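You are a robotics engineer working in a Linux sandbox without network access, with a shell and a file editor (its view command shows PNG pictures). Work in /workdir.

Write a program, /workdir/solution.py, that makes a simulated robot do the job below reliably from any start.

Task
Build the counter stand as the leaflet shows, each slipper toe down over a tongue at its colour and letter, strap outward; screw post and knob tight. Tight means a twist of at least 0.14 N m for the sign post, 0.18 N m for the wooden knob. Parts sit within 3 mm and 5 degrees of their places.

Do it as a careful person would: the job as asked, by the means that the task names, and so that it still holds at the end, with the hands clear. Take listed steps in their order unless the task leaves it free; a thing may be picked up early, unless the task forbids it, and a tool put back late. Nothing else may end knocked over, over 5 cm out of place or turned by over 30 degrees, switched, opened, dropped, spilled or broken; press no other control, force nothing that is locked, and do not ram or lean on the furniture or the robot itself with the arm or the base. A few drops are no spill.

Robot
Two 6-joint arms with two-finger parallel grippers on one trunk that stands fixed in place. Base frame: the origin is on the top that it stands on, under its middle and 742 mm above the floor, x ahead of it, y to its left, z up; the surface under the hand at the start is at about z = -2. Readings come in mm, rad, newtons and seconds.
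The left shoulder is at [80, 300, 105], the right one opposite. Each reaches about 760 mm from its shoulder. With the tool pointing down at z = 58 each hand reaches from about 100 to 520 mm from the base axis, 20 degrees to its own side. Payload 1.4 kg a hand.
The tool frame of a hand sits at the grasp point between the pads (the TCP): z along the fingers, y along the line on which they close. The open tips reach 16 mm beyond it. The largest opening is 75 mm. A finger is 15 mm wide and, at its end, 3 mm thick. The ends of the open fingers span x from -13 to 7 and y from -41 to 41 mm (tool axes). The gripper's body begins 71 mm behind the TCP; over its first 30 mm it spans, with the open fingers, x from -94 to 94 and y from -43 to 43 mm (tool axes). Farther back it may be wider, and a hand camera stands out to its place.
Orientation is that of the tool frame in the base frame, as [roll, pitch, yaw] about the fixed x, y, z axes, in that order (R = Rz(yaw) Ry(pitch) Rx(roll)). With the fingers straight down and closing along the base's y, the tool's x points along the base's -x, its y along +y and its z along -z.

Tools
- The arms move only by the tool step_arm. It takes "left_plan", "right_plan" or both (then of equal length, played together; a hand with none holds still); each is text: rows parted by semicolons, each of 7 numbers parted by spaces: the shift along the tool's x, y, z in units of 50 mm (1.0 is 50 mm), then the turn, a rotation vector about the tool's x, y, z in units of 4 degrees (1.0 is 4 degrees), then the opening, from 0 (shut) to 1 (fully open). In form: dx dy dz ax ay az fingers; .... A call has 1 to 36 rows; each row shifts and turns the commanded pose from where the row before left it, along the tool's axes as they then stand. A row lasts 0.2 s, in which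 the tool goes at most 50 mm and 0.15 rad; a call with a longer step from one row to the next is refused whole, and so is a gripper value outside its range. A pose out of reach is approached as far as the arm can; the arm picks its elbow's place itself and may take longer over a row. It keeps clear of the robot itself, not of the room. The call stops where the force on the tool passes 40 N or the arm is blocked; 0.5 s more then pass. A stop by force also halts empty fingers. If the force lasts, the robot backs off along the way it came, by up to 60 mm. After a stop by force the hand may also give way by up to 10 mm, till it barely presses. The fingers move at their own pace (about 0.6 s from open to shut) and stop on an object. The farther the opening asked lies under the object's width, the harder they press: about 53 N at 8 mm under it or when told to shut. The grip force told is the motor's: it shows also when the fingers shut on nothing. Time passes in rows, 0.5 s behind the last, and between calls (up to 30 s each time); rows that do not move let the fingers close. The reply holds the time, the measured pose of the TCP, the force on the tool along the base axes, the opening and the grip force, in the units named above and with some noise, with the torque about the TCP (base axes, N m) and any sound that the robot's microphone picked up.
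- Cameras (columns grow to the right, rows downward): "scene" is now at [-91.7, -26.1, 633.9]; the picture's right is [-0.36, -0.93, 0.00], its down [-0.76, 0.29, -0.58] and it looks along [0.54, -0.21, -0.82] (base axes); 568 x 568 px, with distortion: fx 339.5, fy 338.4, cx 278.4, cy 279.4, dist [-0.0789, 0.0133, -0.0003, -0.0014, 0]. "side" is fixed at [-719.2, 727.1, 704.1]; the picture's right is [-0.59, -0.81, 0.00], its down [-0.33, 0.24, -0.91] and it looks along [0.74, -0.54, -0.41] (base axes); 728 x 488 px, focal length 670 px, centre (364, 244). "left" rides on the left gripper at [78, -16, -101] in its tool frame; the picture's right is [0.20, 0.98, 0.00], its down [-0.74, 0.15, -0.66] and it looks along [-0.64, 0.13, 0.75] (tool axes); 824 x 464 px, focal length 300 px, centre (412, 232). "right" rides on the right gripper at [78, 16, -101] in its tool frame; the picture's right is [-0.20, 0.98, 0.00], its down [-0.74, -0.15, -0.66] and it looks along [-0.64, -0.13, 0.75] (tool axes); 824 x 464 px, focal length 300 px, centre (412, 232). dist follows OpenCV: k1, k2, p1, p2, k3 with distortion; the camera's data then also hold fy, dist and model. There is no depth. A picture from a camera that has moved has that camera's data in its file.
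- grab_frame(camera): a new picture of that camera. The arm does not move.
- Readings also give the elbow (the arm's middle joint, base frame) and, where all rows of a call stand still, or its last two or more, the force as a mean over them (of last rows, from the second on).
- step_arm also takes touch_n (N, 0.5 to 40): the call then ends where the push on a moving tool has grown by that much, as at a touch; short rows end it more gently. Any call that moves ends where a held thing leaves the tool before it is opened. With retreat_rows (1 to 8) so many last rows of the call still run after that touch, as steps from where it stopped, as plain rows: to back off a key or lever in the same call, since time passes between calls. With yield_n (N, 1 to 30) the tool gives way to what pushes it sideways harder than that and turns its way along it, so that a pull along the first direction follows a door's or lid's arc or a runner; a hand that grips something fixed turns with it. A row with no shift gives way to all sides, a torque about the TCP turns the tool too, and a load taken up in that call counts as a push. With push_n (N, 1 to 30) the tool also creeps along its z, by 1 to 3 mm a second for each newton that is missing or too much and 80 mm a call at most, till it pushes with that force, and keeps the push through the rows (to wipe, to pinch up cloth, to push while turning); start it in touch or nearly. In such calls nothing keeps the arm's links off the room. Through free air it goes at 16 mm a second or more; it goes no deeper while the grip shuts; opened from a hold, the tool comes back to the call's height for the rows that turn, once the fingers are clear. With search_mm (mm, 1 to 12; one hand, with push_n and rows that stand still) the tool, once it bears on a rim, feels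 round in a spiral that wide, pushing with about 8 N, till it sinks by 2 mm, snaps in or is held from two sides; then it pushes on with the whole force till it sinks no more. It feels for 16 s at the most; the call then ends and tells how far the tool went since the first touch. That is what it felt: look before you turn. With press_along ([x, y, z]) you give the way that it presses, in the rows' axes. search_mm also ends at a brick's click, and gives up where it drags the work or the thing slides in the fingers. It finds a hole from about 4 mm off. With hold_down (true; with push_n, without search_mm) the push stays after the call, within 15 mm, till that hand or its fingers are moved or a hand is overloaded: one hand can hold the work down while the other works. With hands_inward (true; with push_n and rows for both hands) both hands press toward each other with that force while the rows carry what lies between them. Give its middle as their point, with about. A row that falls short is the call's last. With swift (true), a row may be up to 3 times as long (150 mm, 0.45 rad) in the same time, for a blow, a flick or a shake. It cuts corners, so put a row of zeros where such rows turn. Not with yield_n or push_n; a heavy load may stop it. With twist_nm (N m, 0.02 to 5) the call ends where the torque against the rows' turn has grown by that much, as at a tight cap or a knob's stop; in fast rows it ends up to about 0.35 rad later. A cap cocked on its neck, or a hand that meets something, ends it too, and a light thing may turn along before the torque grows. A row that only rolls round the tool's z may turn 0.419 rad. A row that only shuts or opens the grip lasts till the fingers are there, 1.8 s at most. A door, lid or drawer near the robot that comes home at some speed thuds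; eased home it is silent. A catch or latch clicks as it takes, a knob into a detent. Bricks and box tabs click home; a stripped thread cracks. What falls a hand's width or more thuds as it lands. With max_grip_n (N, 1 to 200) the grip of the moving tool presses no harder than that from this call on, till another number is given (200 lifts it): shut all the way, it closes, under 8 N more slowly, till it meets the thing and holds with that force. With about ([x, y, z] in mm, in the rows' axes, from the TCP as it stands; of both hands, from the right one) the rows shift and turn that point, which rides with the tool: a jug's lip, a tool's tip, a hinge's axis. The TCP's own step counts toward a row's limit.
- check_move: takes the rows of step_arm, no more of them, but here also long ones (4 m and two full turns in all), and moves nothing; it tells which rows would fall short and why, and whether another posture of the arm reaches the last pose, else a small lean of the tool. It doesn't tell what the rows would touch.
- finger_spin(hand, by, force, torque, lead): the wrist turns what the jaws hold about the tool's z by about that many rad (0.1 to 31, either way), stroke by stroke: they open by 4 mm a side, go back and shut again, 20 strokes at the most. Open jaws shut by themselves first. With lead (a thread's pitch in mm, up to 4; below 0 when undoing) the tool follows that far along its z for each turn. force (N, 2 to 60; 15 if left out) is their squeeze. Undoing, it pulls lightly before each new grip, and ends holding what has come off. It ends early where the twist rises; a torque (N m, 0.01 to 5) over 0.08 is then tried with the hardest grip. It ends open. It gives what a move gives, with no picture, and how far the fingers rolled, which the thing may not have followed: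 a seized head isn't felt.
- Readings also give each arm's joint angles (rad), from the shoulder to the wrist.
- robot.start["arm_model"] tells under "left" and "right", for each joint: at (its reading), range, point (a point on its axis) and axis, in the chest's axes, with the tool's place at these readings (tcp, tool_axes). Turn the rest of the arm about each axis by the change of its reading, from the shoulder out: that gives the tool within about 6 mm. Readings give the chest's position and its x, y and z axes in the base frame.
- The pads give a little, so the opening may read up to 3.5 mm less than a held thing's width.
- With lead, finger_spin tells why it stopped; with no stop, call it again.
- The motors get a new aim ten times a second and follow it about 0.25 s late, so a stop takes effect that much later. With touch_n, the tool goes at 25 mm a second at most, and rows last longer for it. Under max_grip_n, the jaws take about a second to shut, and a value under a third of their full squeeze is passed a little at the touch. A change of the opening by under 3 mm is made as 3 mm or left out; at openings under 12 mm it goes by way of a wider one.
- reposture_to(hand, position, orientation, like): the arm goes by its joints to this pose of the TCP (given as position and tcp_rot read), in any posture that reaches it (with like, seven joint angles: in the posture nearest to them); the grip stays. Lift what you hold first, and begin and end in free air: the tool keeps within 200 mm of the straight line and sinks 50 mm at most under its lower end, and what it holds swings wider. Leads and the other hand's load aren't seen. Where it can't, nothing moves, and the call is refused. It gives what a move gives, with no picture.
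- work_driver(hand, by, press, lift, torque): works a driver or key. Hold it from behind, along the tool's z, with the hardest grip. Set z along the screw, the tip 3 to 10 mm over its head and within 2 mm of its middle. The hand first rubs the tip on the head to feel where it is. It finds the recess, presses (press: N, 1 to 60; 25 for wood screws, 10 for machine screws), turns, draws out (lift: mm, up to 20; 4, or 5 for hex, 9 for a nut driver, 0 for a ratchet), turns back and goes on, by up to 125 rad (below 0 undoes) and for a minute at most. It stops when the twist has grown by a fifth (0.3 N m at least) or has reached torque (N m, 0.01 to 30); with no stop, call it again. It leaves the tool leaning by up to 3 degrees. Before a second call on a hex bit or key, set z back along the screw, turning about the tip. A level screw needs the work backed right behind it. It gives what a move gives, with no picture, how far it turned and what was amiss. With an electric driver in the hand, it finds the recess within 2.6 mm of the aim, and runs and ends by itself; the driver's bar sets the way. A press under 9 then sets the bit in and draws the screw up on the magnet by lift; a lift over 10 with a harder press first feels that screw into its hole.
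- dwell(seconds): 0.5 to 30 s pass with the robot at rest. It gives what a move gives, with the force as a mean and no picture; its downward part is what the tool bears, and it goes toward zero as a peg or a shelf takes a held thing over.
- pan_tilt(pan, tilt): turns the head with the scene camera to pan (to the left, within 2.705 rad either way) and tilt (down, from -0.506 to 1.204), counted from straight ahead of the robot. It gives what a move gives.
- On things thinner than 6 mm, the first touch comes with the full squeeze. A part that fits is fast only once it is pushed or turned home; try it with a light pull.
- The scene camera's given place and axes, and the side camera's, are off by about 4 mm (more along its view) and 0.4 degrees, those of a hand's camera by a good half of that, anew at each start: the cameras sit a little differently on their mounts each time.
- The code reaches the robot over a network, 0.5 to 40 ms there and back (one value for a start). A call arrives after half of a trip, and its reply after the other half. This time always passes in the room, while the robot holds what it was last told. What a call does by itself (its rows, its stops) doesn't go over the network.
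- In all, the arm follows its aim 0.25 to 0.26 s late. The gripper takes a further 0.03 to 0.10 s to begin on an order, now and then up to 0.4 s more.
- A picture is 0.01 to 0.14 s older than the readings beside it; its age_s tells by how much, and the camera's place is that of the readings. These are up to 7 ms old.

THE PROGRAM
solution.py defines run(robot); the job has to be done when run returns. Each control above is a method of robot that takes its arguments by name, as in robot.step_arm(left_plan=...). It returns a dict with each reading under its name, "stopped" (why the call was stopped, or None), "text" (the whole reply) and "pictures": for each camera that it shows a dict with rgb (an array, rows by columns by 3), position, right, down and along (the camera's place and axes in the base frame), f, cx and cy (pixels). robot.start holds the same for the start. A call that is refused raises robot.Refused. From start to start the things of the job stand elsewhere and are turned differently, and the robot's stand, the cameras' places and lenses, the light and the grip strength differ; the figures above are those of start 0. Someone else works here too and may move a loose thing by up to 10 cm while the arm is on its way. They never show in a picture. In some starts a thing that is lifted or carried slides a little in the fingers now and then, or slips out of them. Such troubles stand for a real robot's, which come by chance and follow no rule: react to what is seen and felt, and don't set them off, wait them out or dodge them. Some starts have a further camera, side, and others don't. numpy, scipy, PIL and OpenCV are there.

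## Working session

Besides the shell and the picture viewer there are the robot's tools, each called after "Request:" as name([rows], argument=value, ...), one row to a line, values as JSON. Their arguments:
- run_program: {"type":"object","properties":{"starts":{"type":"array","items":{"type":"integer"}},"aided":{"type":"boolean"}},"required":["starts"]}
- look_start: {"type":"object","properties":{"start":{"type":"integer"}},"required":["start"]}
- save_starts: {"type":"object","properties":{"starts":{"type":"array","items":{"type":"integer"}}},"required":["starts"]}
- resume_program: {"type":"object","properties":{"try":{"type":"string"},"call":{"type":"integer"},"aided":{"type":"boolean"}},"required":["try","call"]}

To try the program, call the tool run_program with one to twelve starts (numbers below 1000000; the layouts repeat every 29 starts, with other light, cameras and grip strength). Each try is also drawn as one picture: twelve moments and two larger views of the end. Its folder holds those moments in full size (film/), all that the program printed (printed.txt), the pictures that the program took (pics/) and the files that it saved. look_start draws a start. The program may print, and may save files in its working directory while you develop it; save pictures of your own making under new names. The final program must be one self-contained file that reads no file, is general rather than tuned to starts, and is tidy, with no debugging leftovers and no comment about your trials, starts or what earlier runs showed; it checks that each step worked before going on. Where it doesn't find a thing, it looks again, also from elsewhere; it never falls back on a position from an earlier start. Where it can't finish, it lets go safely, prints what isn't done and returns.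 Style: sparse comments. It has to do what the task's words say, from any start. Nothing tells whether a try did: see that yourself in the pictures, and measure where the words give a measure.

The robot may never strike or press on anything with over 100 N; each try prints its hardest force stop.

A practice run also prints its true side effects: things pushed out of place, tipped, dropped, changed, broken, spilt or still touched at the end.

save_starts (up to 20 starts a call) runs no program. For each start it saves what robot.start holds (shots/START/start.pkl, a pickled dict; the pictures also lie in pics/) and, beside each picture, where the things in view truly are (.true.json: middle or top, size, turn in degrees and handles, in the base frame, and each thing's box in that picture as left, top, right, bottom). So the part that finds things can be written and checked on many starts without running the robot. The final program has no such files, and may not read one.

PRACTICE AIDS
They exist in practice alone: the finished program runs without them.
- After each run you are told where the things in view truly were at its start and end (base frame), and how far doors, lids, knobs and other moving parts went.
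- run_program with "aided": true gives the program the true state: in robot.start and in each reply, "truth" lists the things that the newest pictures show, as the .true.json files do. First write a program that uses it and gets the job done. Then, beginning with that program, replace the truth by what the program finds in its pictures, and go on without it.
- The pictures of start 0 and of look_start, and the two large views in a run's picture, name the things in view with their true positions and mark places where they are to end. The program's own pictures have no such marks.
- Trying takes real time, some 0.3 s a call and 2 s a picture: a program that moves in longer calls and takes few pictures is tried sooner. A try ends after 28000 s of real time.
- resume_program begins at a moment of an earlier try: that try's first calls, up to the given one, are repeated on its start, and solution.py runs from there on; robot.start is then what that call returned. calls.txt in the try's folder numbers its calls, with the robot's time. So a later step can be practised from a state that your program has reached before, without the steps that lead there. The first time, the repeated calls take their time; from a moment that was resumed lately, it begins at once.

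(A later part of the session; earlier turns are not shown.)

```bash
cd /workdir/dev; wc *.py | tail -60; cat job.py
```

```text
   592   3616  29216 arm.py
   482   3256  26486 carry.py
     1      3  63850 cp.py
    95    744   5883 devtools.py
   108    599   5338 e.py
     4     18    272 ed.py
    47    226   2730 f1.py
    59    291   4197 f2.py
     6     24    482 f3.py
    14     49    780 f4.py
    20     62   1054 f5.py
    10     34    598 f6.py
    20    120    908 f7.py
    10     62    588 fin.py
    25    106   1547 fin2.py
     8     54    594 fin3.py
    24    244   1827 final.py
    98    343   2110 geo.py
   578   3513  29505 job.py
    14     65    860 jog.py
    70    466   2888 kin.py
    13     59    934 lay.py
   103    395   5822 lib.py
     9     31    554 mkcp.py
   126    845   5573 models.py
    15     49    653 mont.py
    27    230   1562 p1.py
    16    137   1006 p2.py
    24    216   1318 p3.py
    31    343   1937 p4.py
   232   1766  12351 parts.py
   160   1018   7205 plan.py
    16     58    750 q.py
    21     78   1383 q2.py
    23     68   1362 s1.py
    22     71   1207 s2.py
    25    121   1480 s3.py
    25    102   2137 s4.py
    26    108   1606 s5.py
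   277   1812  15684 scout.py
    98    726   5332 see.py
    28    171   1588 t10.py
     9     60    513 t12.py
     6     45    386 t13.py
     9    119    731 t14.py
    12    109    768 t15.py
    16    117    992 t16.py
    43    323   2546 t17.py
    17    153   1101 t18.py
    32    203   1433 t19.py
    28    228   1717 t20.py
     8     84    695 t21.py
    39    387   2569 tboot.py
     1      3     11 tjog.py
     6     27    251 tlib.py
    10     89    657 ttrue.py
   164   1079   7409 vis.py
  4002  25325 274936 total
# The leaflet's steps.

class Job(Carrier):
    def __init__(self, rig):
        super().__init__(rig)
        self.tongues, self.slippers = {}, {}

    def stand(self, k=0, r=0.0, z=0.0, turn=0.0):
        return self.rig.cal.base() @ pose(rz((60 * k + turn) * DEG), polar(60 * k * DEG) * r + z * UP)

    def hover(self, thing, goals, lo, hi, target=None):
        """Hold the thing over one of the goals with both cameras on it; lo and hi bound the part of it that matters."""
        third = (hi[2] - lo[2]) / 3 * UP
        points = np.vstack([corners(lo, hi), corners(lo + third, hi - third)])
        for attempt in range(4):
            goal, way = self.bring(thing, goals)
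            arm, backdrops = thing.hand, len(self.rig.backdrops)
            low = goal.T @ inv(thing.grip)
            q = arm.chain.ik(np.array([shifted(low, goal.rise * UP), low, backed(low, way, 50)]))[0]
            self.travel(arm, q[0])
            self.watch(arm, at(thing.place, points), [thing.name, target and target.name], q)
            if target:
                self.rig.loosen(target, np.multiply(target.play[0], [0.6, 0.6, 0.1, 0.6, 0.4, 0.4]), target.play[1])
            self.check_held(thing, beside=target)
            if attempt < 2 and len(self.rig.backdrops) > backdrops:
                continue
            if self.place_costs(arm, thing, inv(thing.grip)[None], np.array([thing.width]), [goal], 2)[0][0, 0] < 20:
                return goal, way
        raise Trouble("the %s keeps shifting in the fingers" % thing.name)

    def move(self, thing, poses, pace):
        thing.hand.trace([T @ inv(thing.grip) for T in poses], pace)

    def mount(self, thing, T):
        """Measure where a part has come to rest on the stand."""
        thing.T, thing.mounted, thing.lost = T, True, False
        self.rig.loosen(thing, *thing.play)
        if not self.rig.observe(self.rig.arms, thing)[0] and not self.measure(thing, *thing.play):
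            thing.mounted, thing.lost, thing.home = False, True, None
            raise Trouble("the %s did not stay in its place" % thing.name)
        note("MOUNTED", thing.name, untwist(inv(T) @ thing.T) * [1, 1, 1, 57, 57, 57])

    def set_tongue(self, k):
        goals = [self.goal(self.stand(k, SLOT_R, -17, turn), 38) for turn in (90, -90)]
        rack = self.rig.things["rack"]
        if k not in self.tongues or self.tongues[k] in rack.seats:
            self.tongues[k] = min(rack.seats, key=lambda tongue: self.pick_costs(tongue, goals)[0].min())
        if not self.tongues[k].mounted:
            self.insert(self.tongues[k], goals)
        self.rig.free_slots.remove(k)

    def insert(self, tongue, goals):
        for attempt in range(10):
            if attempt % 2 == 0:
                goal, way = self.hover(tongue, goals, [-18, 0, -18], [18, 0, 50])
                arm, tongue.home = tongue.hand, shifted(goal.T, -5 * UP)
            mouth = shifted(goal.T, 17 * UP)
            self.move(tongue, [shifted(mouth, 9 * UP)], 5)
            arm.learn()
            self.check_held(tongue, STEADY)
            self.slot_in(tongue, shifted(goal.T, 17 * UP), attempt)
            note("slot", attempt, offset(tongue, mouth))
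            if offset(tongue, mouth)[2] < -6 and abs(offset(tongue, mouth)[0]) < 4 + attempt / 2:
                self.move(tongue, [shifted(mouth, -22 * UP)], 3)
                if offset(tongue, mouth)[2] < -13:
                    break
            arm.line(shifted(arm.T, (8 - offset(tongue, mouth)[2]) * UP), 4)
            if attempt % 2:
                self.shun(arm.other, tongue)
        else:
            raise Trouble("the %s does not go into its slot" % tongue.name)
        self.release(tongue, way)
        self.mount(tongue, shifted(goal.T, -5 * UP))

    def feel(self, thing, way, sides, attempt, within):
        """Lead the thing by way(side, size), a list of poses with the force to bear at each, as far as there is room."""
        arm = thing.hand
        space = arm.space(hand_balls(arm.gap))

        def fits(stages):
            q, room = arm.chain.ik(np.array([T for T, _ in stages]) @ inv(thing.grip))
            return room.min() > 0 and space.clearance(q, 10).min() > 4
< truncated lines 202-388 >
...l = prices[:, :, 0].sum(1) + costs
        for _ in range(4):
            k, g = np.unravel_index(total.argmin(), total.shape)
            if np.isinf(total[k, g]):
                break
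            arm, ways = self.rig.arms[k], prices[k, :, 1, g]
            self.set_jaws(arm, opening(widths[g]))
            with suppress(Blocked):
                self.approach(arm, stages[0] @ grasps[g], ways[0])
                return arm, g, ways
            total[k] += 3 * (np.abs(grasps - grasps[g]).max((1, 2)) < 0.4)
            for arm in self.rig.arms:
                self.get_clear(arm)
        return None

    def seat(self, thing, goal, top, depth, target=None):
        """Tip the hole in the thing's underside onto the pin that ends top above the goal, then set the thing upright."""
        stages = ((1.5, 3, 8, 0, 0), (1.5, -1, 8, 0, 0), (1.5, -2, 8, 0, 0.5), (0, -2, 8, 1.3, 0.5), (0, -3, 0, 0.6, 1),
                  (0, -6, 0, 0, 0.5))

        def way(side, size):
            tip, D = shifted(goal.T, top * UP + polar(2.4 * attempt) * np.clip(0.5 * (attempt - 1), 0, 2.2)), rz(side * DEG)
            size = size * (1 if target else 0.35)
            return [(tip @ pose(D @ ry(tilt * size * DEG) @ D.T, D @ [x * size, 0, z]),
                     tip[:3, :3] @ D @ [-pull * size, 0, -push]) for x, z, tilt, pull, push in stages]

        for attempt in range(12):
            self.move(thing, [shifted(goal.T, (top + 8) * UP)], 4)
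            thing.hand.learn()
            self.check_held(thing, STEADY, target)
            self.feel(thing, way, (0, 180, 90, 270), attempt, 0.8)
            note("seat", attempt, offset(thing, goal.T) - top * UP, thing.hand.force)
            if offset(thing, goal.T)[2] < top - depth + 0.5:
                self.check_held(thing, STEADY, target)
                note("seated?", offset(thing, goal.T) - top * UP)
                if offset(thing, goal.T)[2] < top - depth and np.hypot(*offset(thing, goal.T)[:2]) < 1.2 * depth:
                    return
        raise Trouble("the %s does not go onto its pin" % thing.name)

    def arc(self, arm, thing, A, G, gap, widest=True):
        """The widest or the nearest range of turns about the axis of A through which the arm can carry the grasp G."""
        angles = np.arange(-360, 361, 6) * DEG
        turns = np.tile(np.eye(4), (len(angles), 1, 1))
        turns[:, :3, :3] = spin(2, angles)
        q, room = arm.chain.ik(A @ turns @ G)
        ok = room > (0.12 if widest else 0.03)
        if ok.any():
            ok[ok] = arm.space(hand_balls(gap, 9), [thing.name], True).clearance(q[ok], 14) > (12 if widest else 9)
        runs, count = ndimage.label(ok)
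        spans = [angles[runs == k + 1] for k in range(count)]
        span = max(spans, key=lambda a: len(a) if widest else -np.abs(a).min(), default=[0.0])
        return span[-1], span[0]

    def swing(self, arm, A, G, to, pace=0.135, **options):
        """Carry the grasp round the axis of A to that angle; tells why it stopped, and the angle reached."""
        def angle():
            return arm.turned + wrap(heading((inv(A) @ arm.T @ inv(G))[:3, 0]) - arm.turned)

        start = angle()
        shares = eased(abs(to - start), pace, 5 if options else 2)
        stop = arm.through([A @ pose(rz(start + (to - start) * s)) @ G for s in shares], **options)
        arm.turned = (start + to) / 2
        arm.turned = angle()
        return stop, arm.turned

    def make_room(self, arm, A, G, hi, lo):
        self.give_way(arm, arm.chain.ik(np.array([A @ pose(rz(a)) @ G for a in np.linspace(hi, lo, 12)]))[0], 30)

    def goals(self, thing):
        if isinstance(thing, Sign):
            return [self.goal(self.stand(z=192, turn=a), 76, 0 if a % 180 == 0 else 1.5) for a in range(0, 360, 30)]
        z = 6 if isinstance(thing, Post) else 248
        return [self.goal(self.stand(z=z, turn=a), 22, twist=70 * DEG) for a in range(0, 360, 15)]

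    def start_thread(self, thing, depth, target=None):
        """Set the thing on its threaded pin, which enters it by depth, and turn it till it holds."""
        low, high = (-110, 28) if target else (-20, 60)
        goal, way = self.hover(thing, self.goals(thing), [-13, -13, low], [13, 13, high], target)
        arm = thing.hand
        for _ in range(4):
            self.seat(thing, goal, depth, 0.55 * depth, target)
            A, G = shifted(goal.T, -2 * UP), inv(thing.grip)
            lo = max(self.arc(arm, thing, shifted(goal.T, z * UP), G, thing.width + 12, False)[1] for z in (0, 8))
            self.make_room(arm, A, G, 0, lo)
            arm.turned, thing.mounted = 0, True
            self.swing(arm, A, G, lo, 0.1)
            before = offset(thing, goal.T)[2]
            note("swung")
            arm.line(shifted(arm.T, 6.5 * UP), 2)
            thing.mounted = offset(thing, goal.T)[2] - before < 3
            note("thread", lo / DEG, before, offset(thing, goal.T)[2] - before, arm.force)
            if thing.mounted:
                arm.anchor()
                arm.let_go()
                arm.jaws(thing.width + 18)
                thing.T = shifted(goal.T, -0.5 * UP)
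                self.rig.cal.shake_base(1)
                self.swing(arm, goal.T, G, 0)
                return self.withdraw(arm, way)
            self.swing(arm, shifted(goal.T, (depth + 4) * UP), G, 0, 0.1)
        raise Trouble("the thread of the %s does not catch" % thing.name)

    def wrench(self, thing, A, height):
        """The arm and grasp with the longest stroke round the thing, that stroke, and the angle and way to come in at.
        A deep grasp is preferred, since it bears more torque."""
        options, width = [], thing.widths[0]
        for arm, depth, (G, _, _) in product(self.rig.arms, (9, 4), fan([0, 0, height], [0, 1, 0], -UP, thing.swings, width)):
            G = G @ pose(p=depth * UP)
            hi, lo = self.arc(arm, thing, A, G, width + 18)
            angles = np.linspace(hi, lo, 9)
            cost, ways = price(arm, thing, np.array([A @ pose(rz(a)) @ G for a in angles]), np.full(9, width + 8), 0)
            k = cost.argmin()
            options.append((cost[k] / 20 + (lo - hi) * (0.55 + depth / 20), arm, G, hi, lo, angles[k], ways[k]))
        best = min(options, key=lambda option: option[0])
        if best[0] > -20 * DEG:
            raise Trouble("no room to turn the %s" % thing.name)
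        return best[1:]

    def screw(self, thing, home, height, torque):
        """Run the thing down in quick strokes, tighten it slowly, and try whether it then stands the torque."""
        rig, gap = self.rig, thing.widths[0] + 18
        start = at(inv(self.stand()), thing.T[:3, 3])[2]
        arm, G, hi, lo, entry, way = self.wrench(thing, self.stand(z=home + 1), height)
        note("SCREW", arm.name, G[:3, 2], G[2, 0], hi / DEG, lo / DEG, entry / DEG, start)
        A = self.stand(z=start)
        self.make_room(arm, A, G, hi, lo)
        self.set_jaws(arm, gap)
        arm.turned = entry
        self.approach(arm, A @ pose(rz(entry)) @ G, way)
        rig.loosen(thing, *thing.play)
        rig.observe([arm], thing)
        arm.line(self.stand(z=start) @ pose(rz(entry)) @ G, 10)

        def stroke(length, pace, limit):
            self.swing(arm, A, G, hi)
            arm.learn()
            arm.grip(200, 2)
            if abs(arm.gap - thing.widths[0]) > 6:
                raise Trouble("the fingers miss the %s" % thing.name)
            stop, reached = self.swing(arm, A, G, max(hi - length, lo), pace, twist_nm=limit)
            note("stroke", turns, limit, stop and stop[:17], (hi - reached) / DEG, arm.gap, arm.torque, arm.force)
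            arm.jaws(gap)
            return "torque" in (stop or ""), hi - reached

        turns, tight = 0.0, False
        while not tight and turns < 10:
            A = self.stand(z=max(home, start - 1.25 * turns))
            stopped, angle = stroke(np.pi, 0.135, torque + 0.03)
            turns += max(angle, 1) / (2 * np.pi)
            if stopped:
                for limit in (torque + 0.14, torque + 0.14, torque + 0.05):
                    stopped, angle = stroke(30 * DEG, 0.03, limit)
                tight = stopped and angle < 12 * DEG
        self.swing(arm, A, G, entry)
        self.withdraw(arm, way)
        rig.cal.shake_base(2)
        self.mount(thing, self.stand(z=home))
        if not tight or at(inv(self.stand()), thing.T[:3, 3])[2] > home + 2.5:
            raise Trouble("the %s does not get tight" % thing.name)

    def thread_sign(self, sign, post):
        goal, way = self.hover(sign, self.goals(sign), [-40, -10, -110], [40, 10, 50], post)
        sign.home = shifted(goal.T, -2 * UP)
        self.seat(sign, goal, 59, 3.5, post)
        for _ in range(8):
            z = offset(sign, goal.T)[2]
            note("sign down", offset(sign, goal.T), sign.hand.force)
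            if z < 2:
                break
            rocking = [goal.T @ pose(rot(polar(a) * 1.5 * DEG * (a < 6)), max(z - 3.5 * a, -2) * UP)
                       for a in np.arange(1, 5) * np.pi / 2]
            self.move(sign, rocking, 3)
        self.release(sign, way)
        self.mount(sign, shifted(goal.T, -2 * UP))

    def skew(self, sign):
        return wrap(2 * heading((inv(self.stand()) @ sign.T)[:3, 0])) / 2

    def align_sign(self, sign, short=DEG):
        """Turn the sign to a little short of its place, since tightening the knob takes it along."""
        rig, slack = self.rig, 0.0
        for allowed in np.linspace(1.5, 3.2, 7) * DEG:
            off = self.skew(sign) - short
            note("sign off", off / DEG, slack / DEG)
            if abs(off) < allowed:
                return
            off += np.sign(off) * slack
            for share in (1, 0.5, 0.25):
                stages = [sign.T @ pose(rz(-off * share * s)) for s in (0, 0.5, 1)]
                choice = self.regrasp(sign, stages, sign.grasps, sign.widths, np.where(sign.widths > 30, np.inf, sign.costs))
                if choice:
                    break
            else:
                break
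            arm, g, (way, _, back) = choice
            rig.observe([arm], sign)
            A, G = sign.T, sign.grasps[g]
            if self.close_on(arm, A @ G, way, 20, sign):
                arm.turned = 0
                sign.T = A @ pose(rz(self.swing(arm, A, G, -off * share, 0.06)[1]))
                arm.jaws(opening(20))
                self.withdraw(arm, back)
            self.mount(sign, sign.T)
            slack = np.clip(abs(off * share) - apart(A, sign.T)[1], 0, 6 * DEG)
        raise Trouble("the sign is not square to its place")

    def move_aside(self, thing):
        for _ in range(4):
            if thing.hand:
                self.put_down(thing, self.goals(thing))
            self.make_sure(thing)
            if self.prospect(thing, thing.T, [thing.costs] * 2) < MAKESHIFT + 5:
                return
            self.take(thing, self.goals(thing))

    def clear_way(self):
        """Move the sign and the knob now if the slippers on the stand would keep the hands from them."""
        for thing in (self.rig.things[name] for name in ("sign", "knob")):
            self.attempt(self.move_aside, (thing,))
            if thing.hand:
                self.put_down(thing)

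    def set_post(self):
        post = self.rig.things["post"]
        if not post.mounted:
            self.start_thread(post, 6)
        self.screw(post, 0, 174, 0.14)

    def set_sign(self):
        sign = self.rig.things["sign"]
        if not sign.mounted:
            self.thread_sign(sign, self.rig.things["post"])
        self.align_sign(sign)

    def set_knob(self):
        knob, sign = self.rig.things["knob"], self.rig.things["sign"]
        if not knob.mounted:
            self.start_thread(knob, 3, sign)
        for attempt in range(3):
            if attempt:
                self.align_sign(sign, np.clip(-0.6 * self.skew(sign), 0, 3 * DEG))
            self.screw(knob, 240, 21, 0.18)
            self.mount(sign, sign.T)
            if abs(self.skew(sign)) < (3.2 + 0.5 * attempt) * DEG:
                return
        raise Trouble("the sign turns with the knob")

    def steps(self):
        yield "looking over the table", self.survey, ()
        for k in sorted(range(6), key=lambda k: -self.stand(k, SLOT_R)[0, 3]):
            yield "the tongue at %s %s" % PLACES[k], self.set_tongue, (k,)
        yield "making room round the stand", self.clear_way, ()
        for k in sorted(range(6), key=lambda k: ((k // 2 + 1) % 3, -self.stand(k, SLOT_R)[0, 3])):
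            yield "the slipper at %s %s" % PLACES[k], self.set_slipper, (k,)
        yield "the post", self.set_post, ()
        yield "the sign", self.set_sign, ()
        yield "the knob", self.set_knob, ()
        yield "setting the slippers straight", self.straighten_all, ()

    def recover(self):
        """Free the hands, and see where a part that has left them has got to."""
        for arm in self.rig.arms:
            if arm.held and arm.held.mounted:
                arm.let_go()
            self.get_clear(arm)
        for thing in self.loose():
            if thing.lost and thing.source is not None:
                last, source, thing.source = thing.T, thing.source, None
                if thing.home is not None and np.hypot(*(last - thing.home)[:2, 3]) < 15:
                    with suppress(Trouble):
                        self.mount(thing, thing.home)
                elif np.hypot(*(last - source)[:2, 3]) < 15 and not thing.fallen:
                    thing.T, thing.lost = source, False
                    thing.lost = not self.measure(thing, [2, 2, 1, 1.5, 1.5, 3])
                if thing.lost:
                    below = [*at(last, thing.middle)[:2], self.level(thing, last[:3, 3]) + 20]
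                    thing.T, thing.fallen = pose(thing.rests[-1][:3, :3], below) @ pose(p=-thing.middle), True

    def attempt(self, step, arguments):
        for k in range(6):
            try:
                if k:
                    self.recover()
                for arm in self.rig.arms:
                    if k in (2, 4) and arm.held:
                        self.put_down(arm.held)
                return step(*arguments)
            except (Trouble, self.rig.robot.Refused) as trouble:
                note("TROUBLE", trouble)
                reason = str(trouble)
        return reason

    def clear_hands(self):
        with suppress(Trouble, self.rig.robot.Refused):
            self.recover()
        for arm in sorted(self.rig.arms, key=lambda arm: not arm.held):
            with suppress(Trouble, self.rig.robot.Refused):
                if arm.held:
                    self.put_down(arm.held)
                arm.park()


def run(robot):
    job, reason = Job(Rig(robot)), None
    for name, step, arguments in job.steps():
        reason = reason or job.attempt(step, arguments)
        if reason:
            print("Not done:", name)
    job.clear_hands()
    print("Stopped: " + reason if reason else "The stand is built.")
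```

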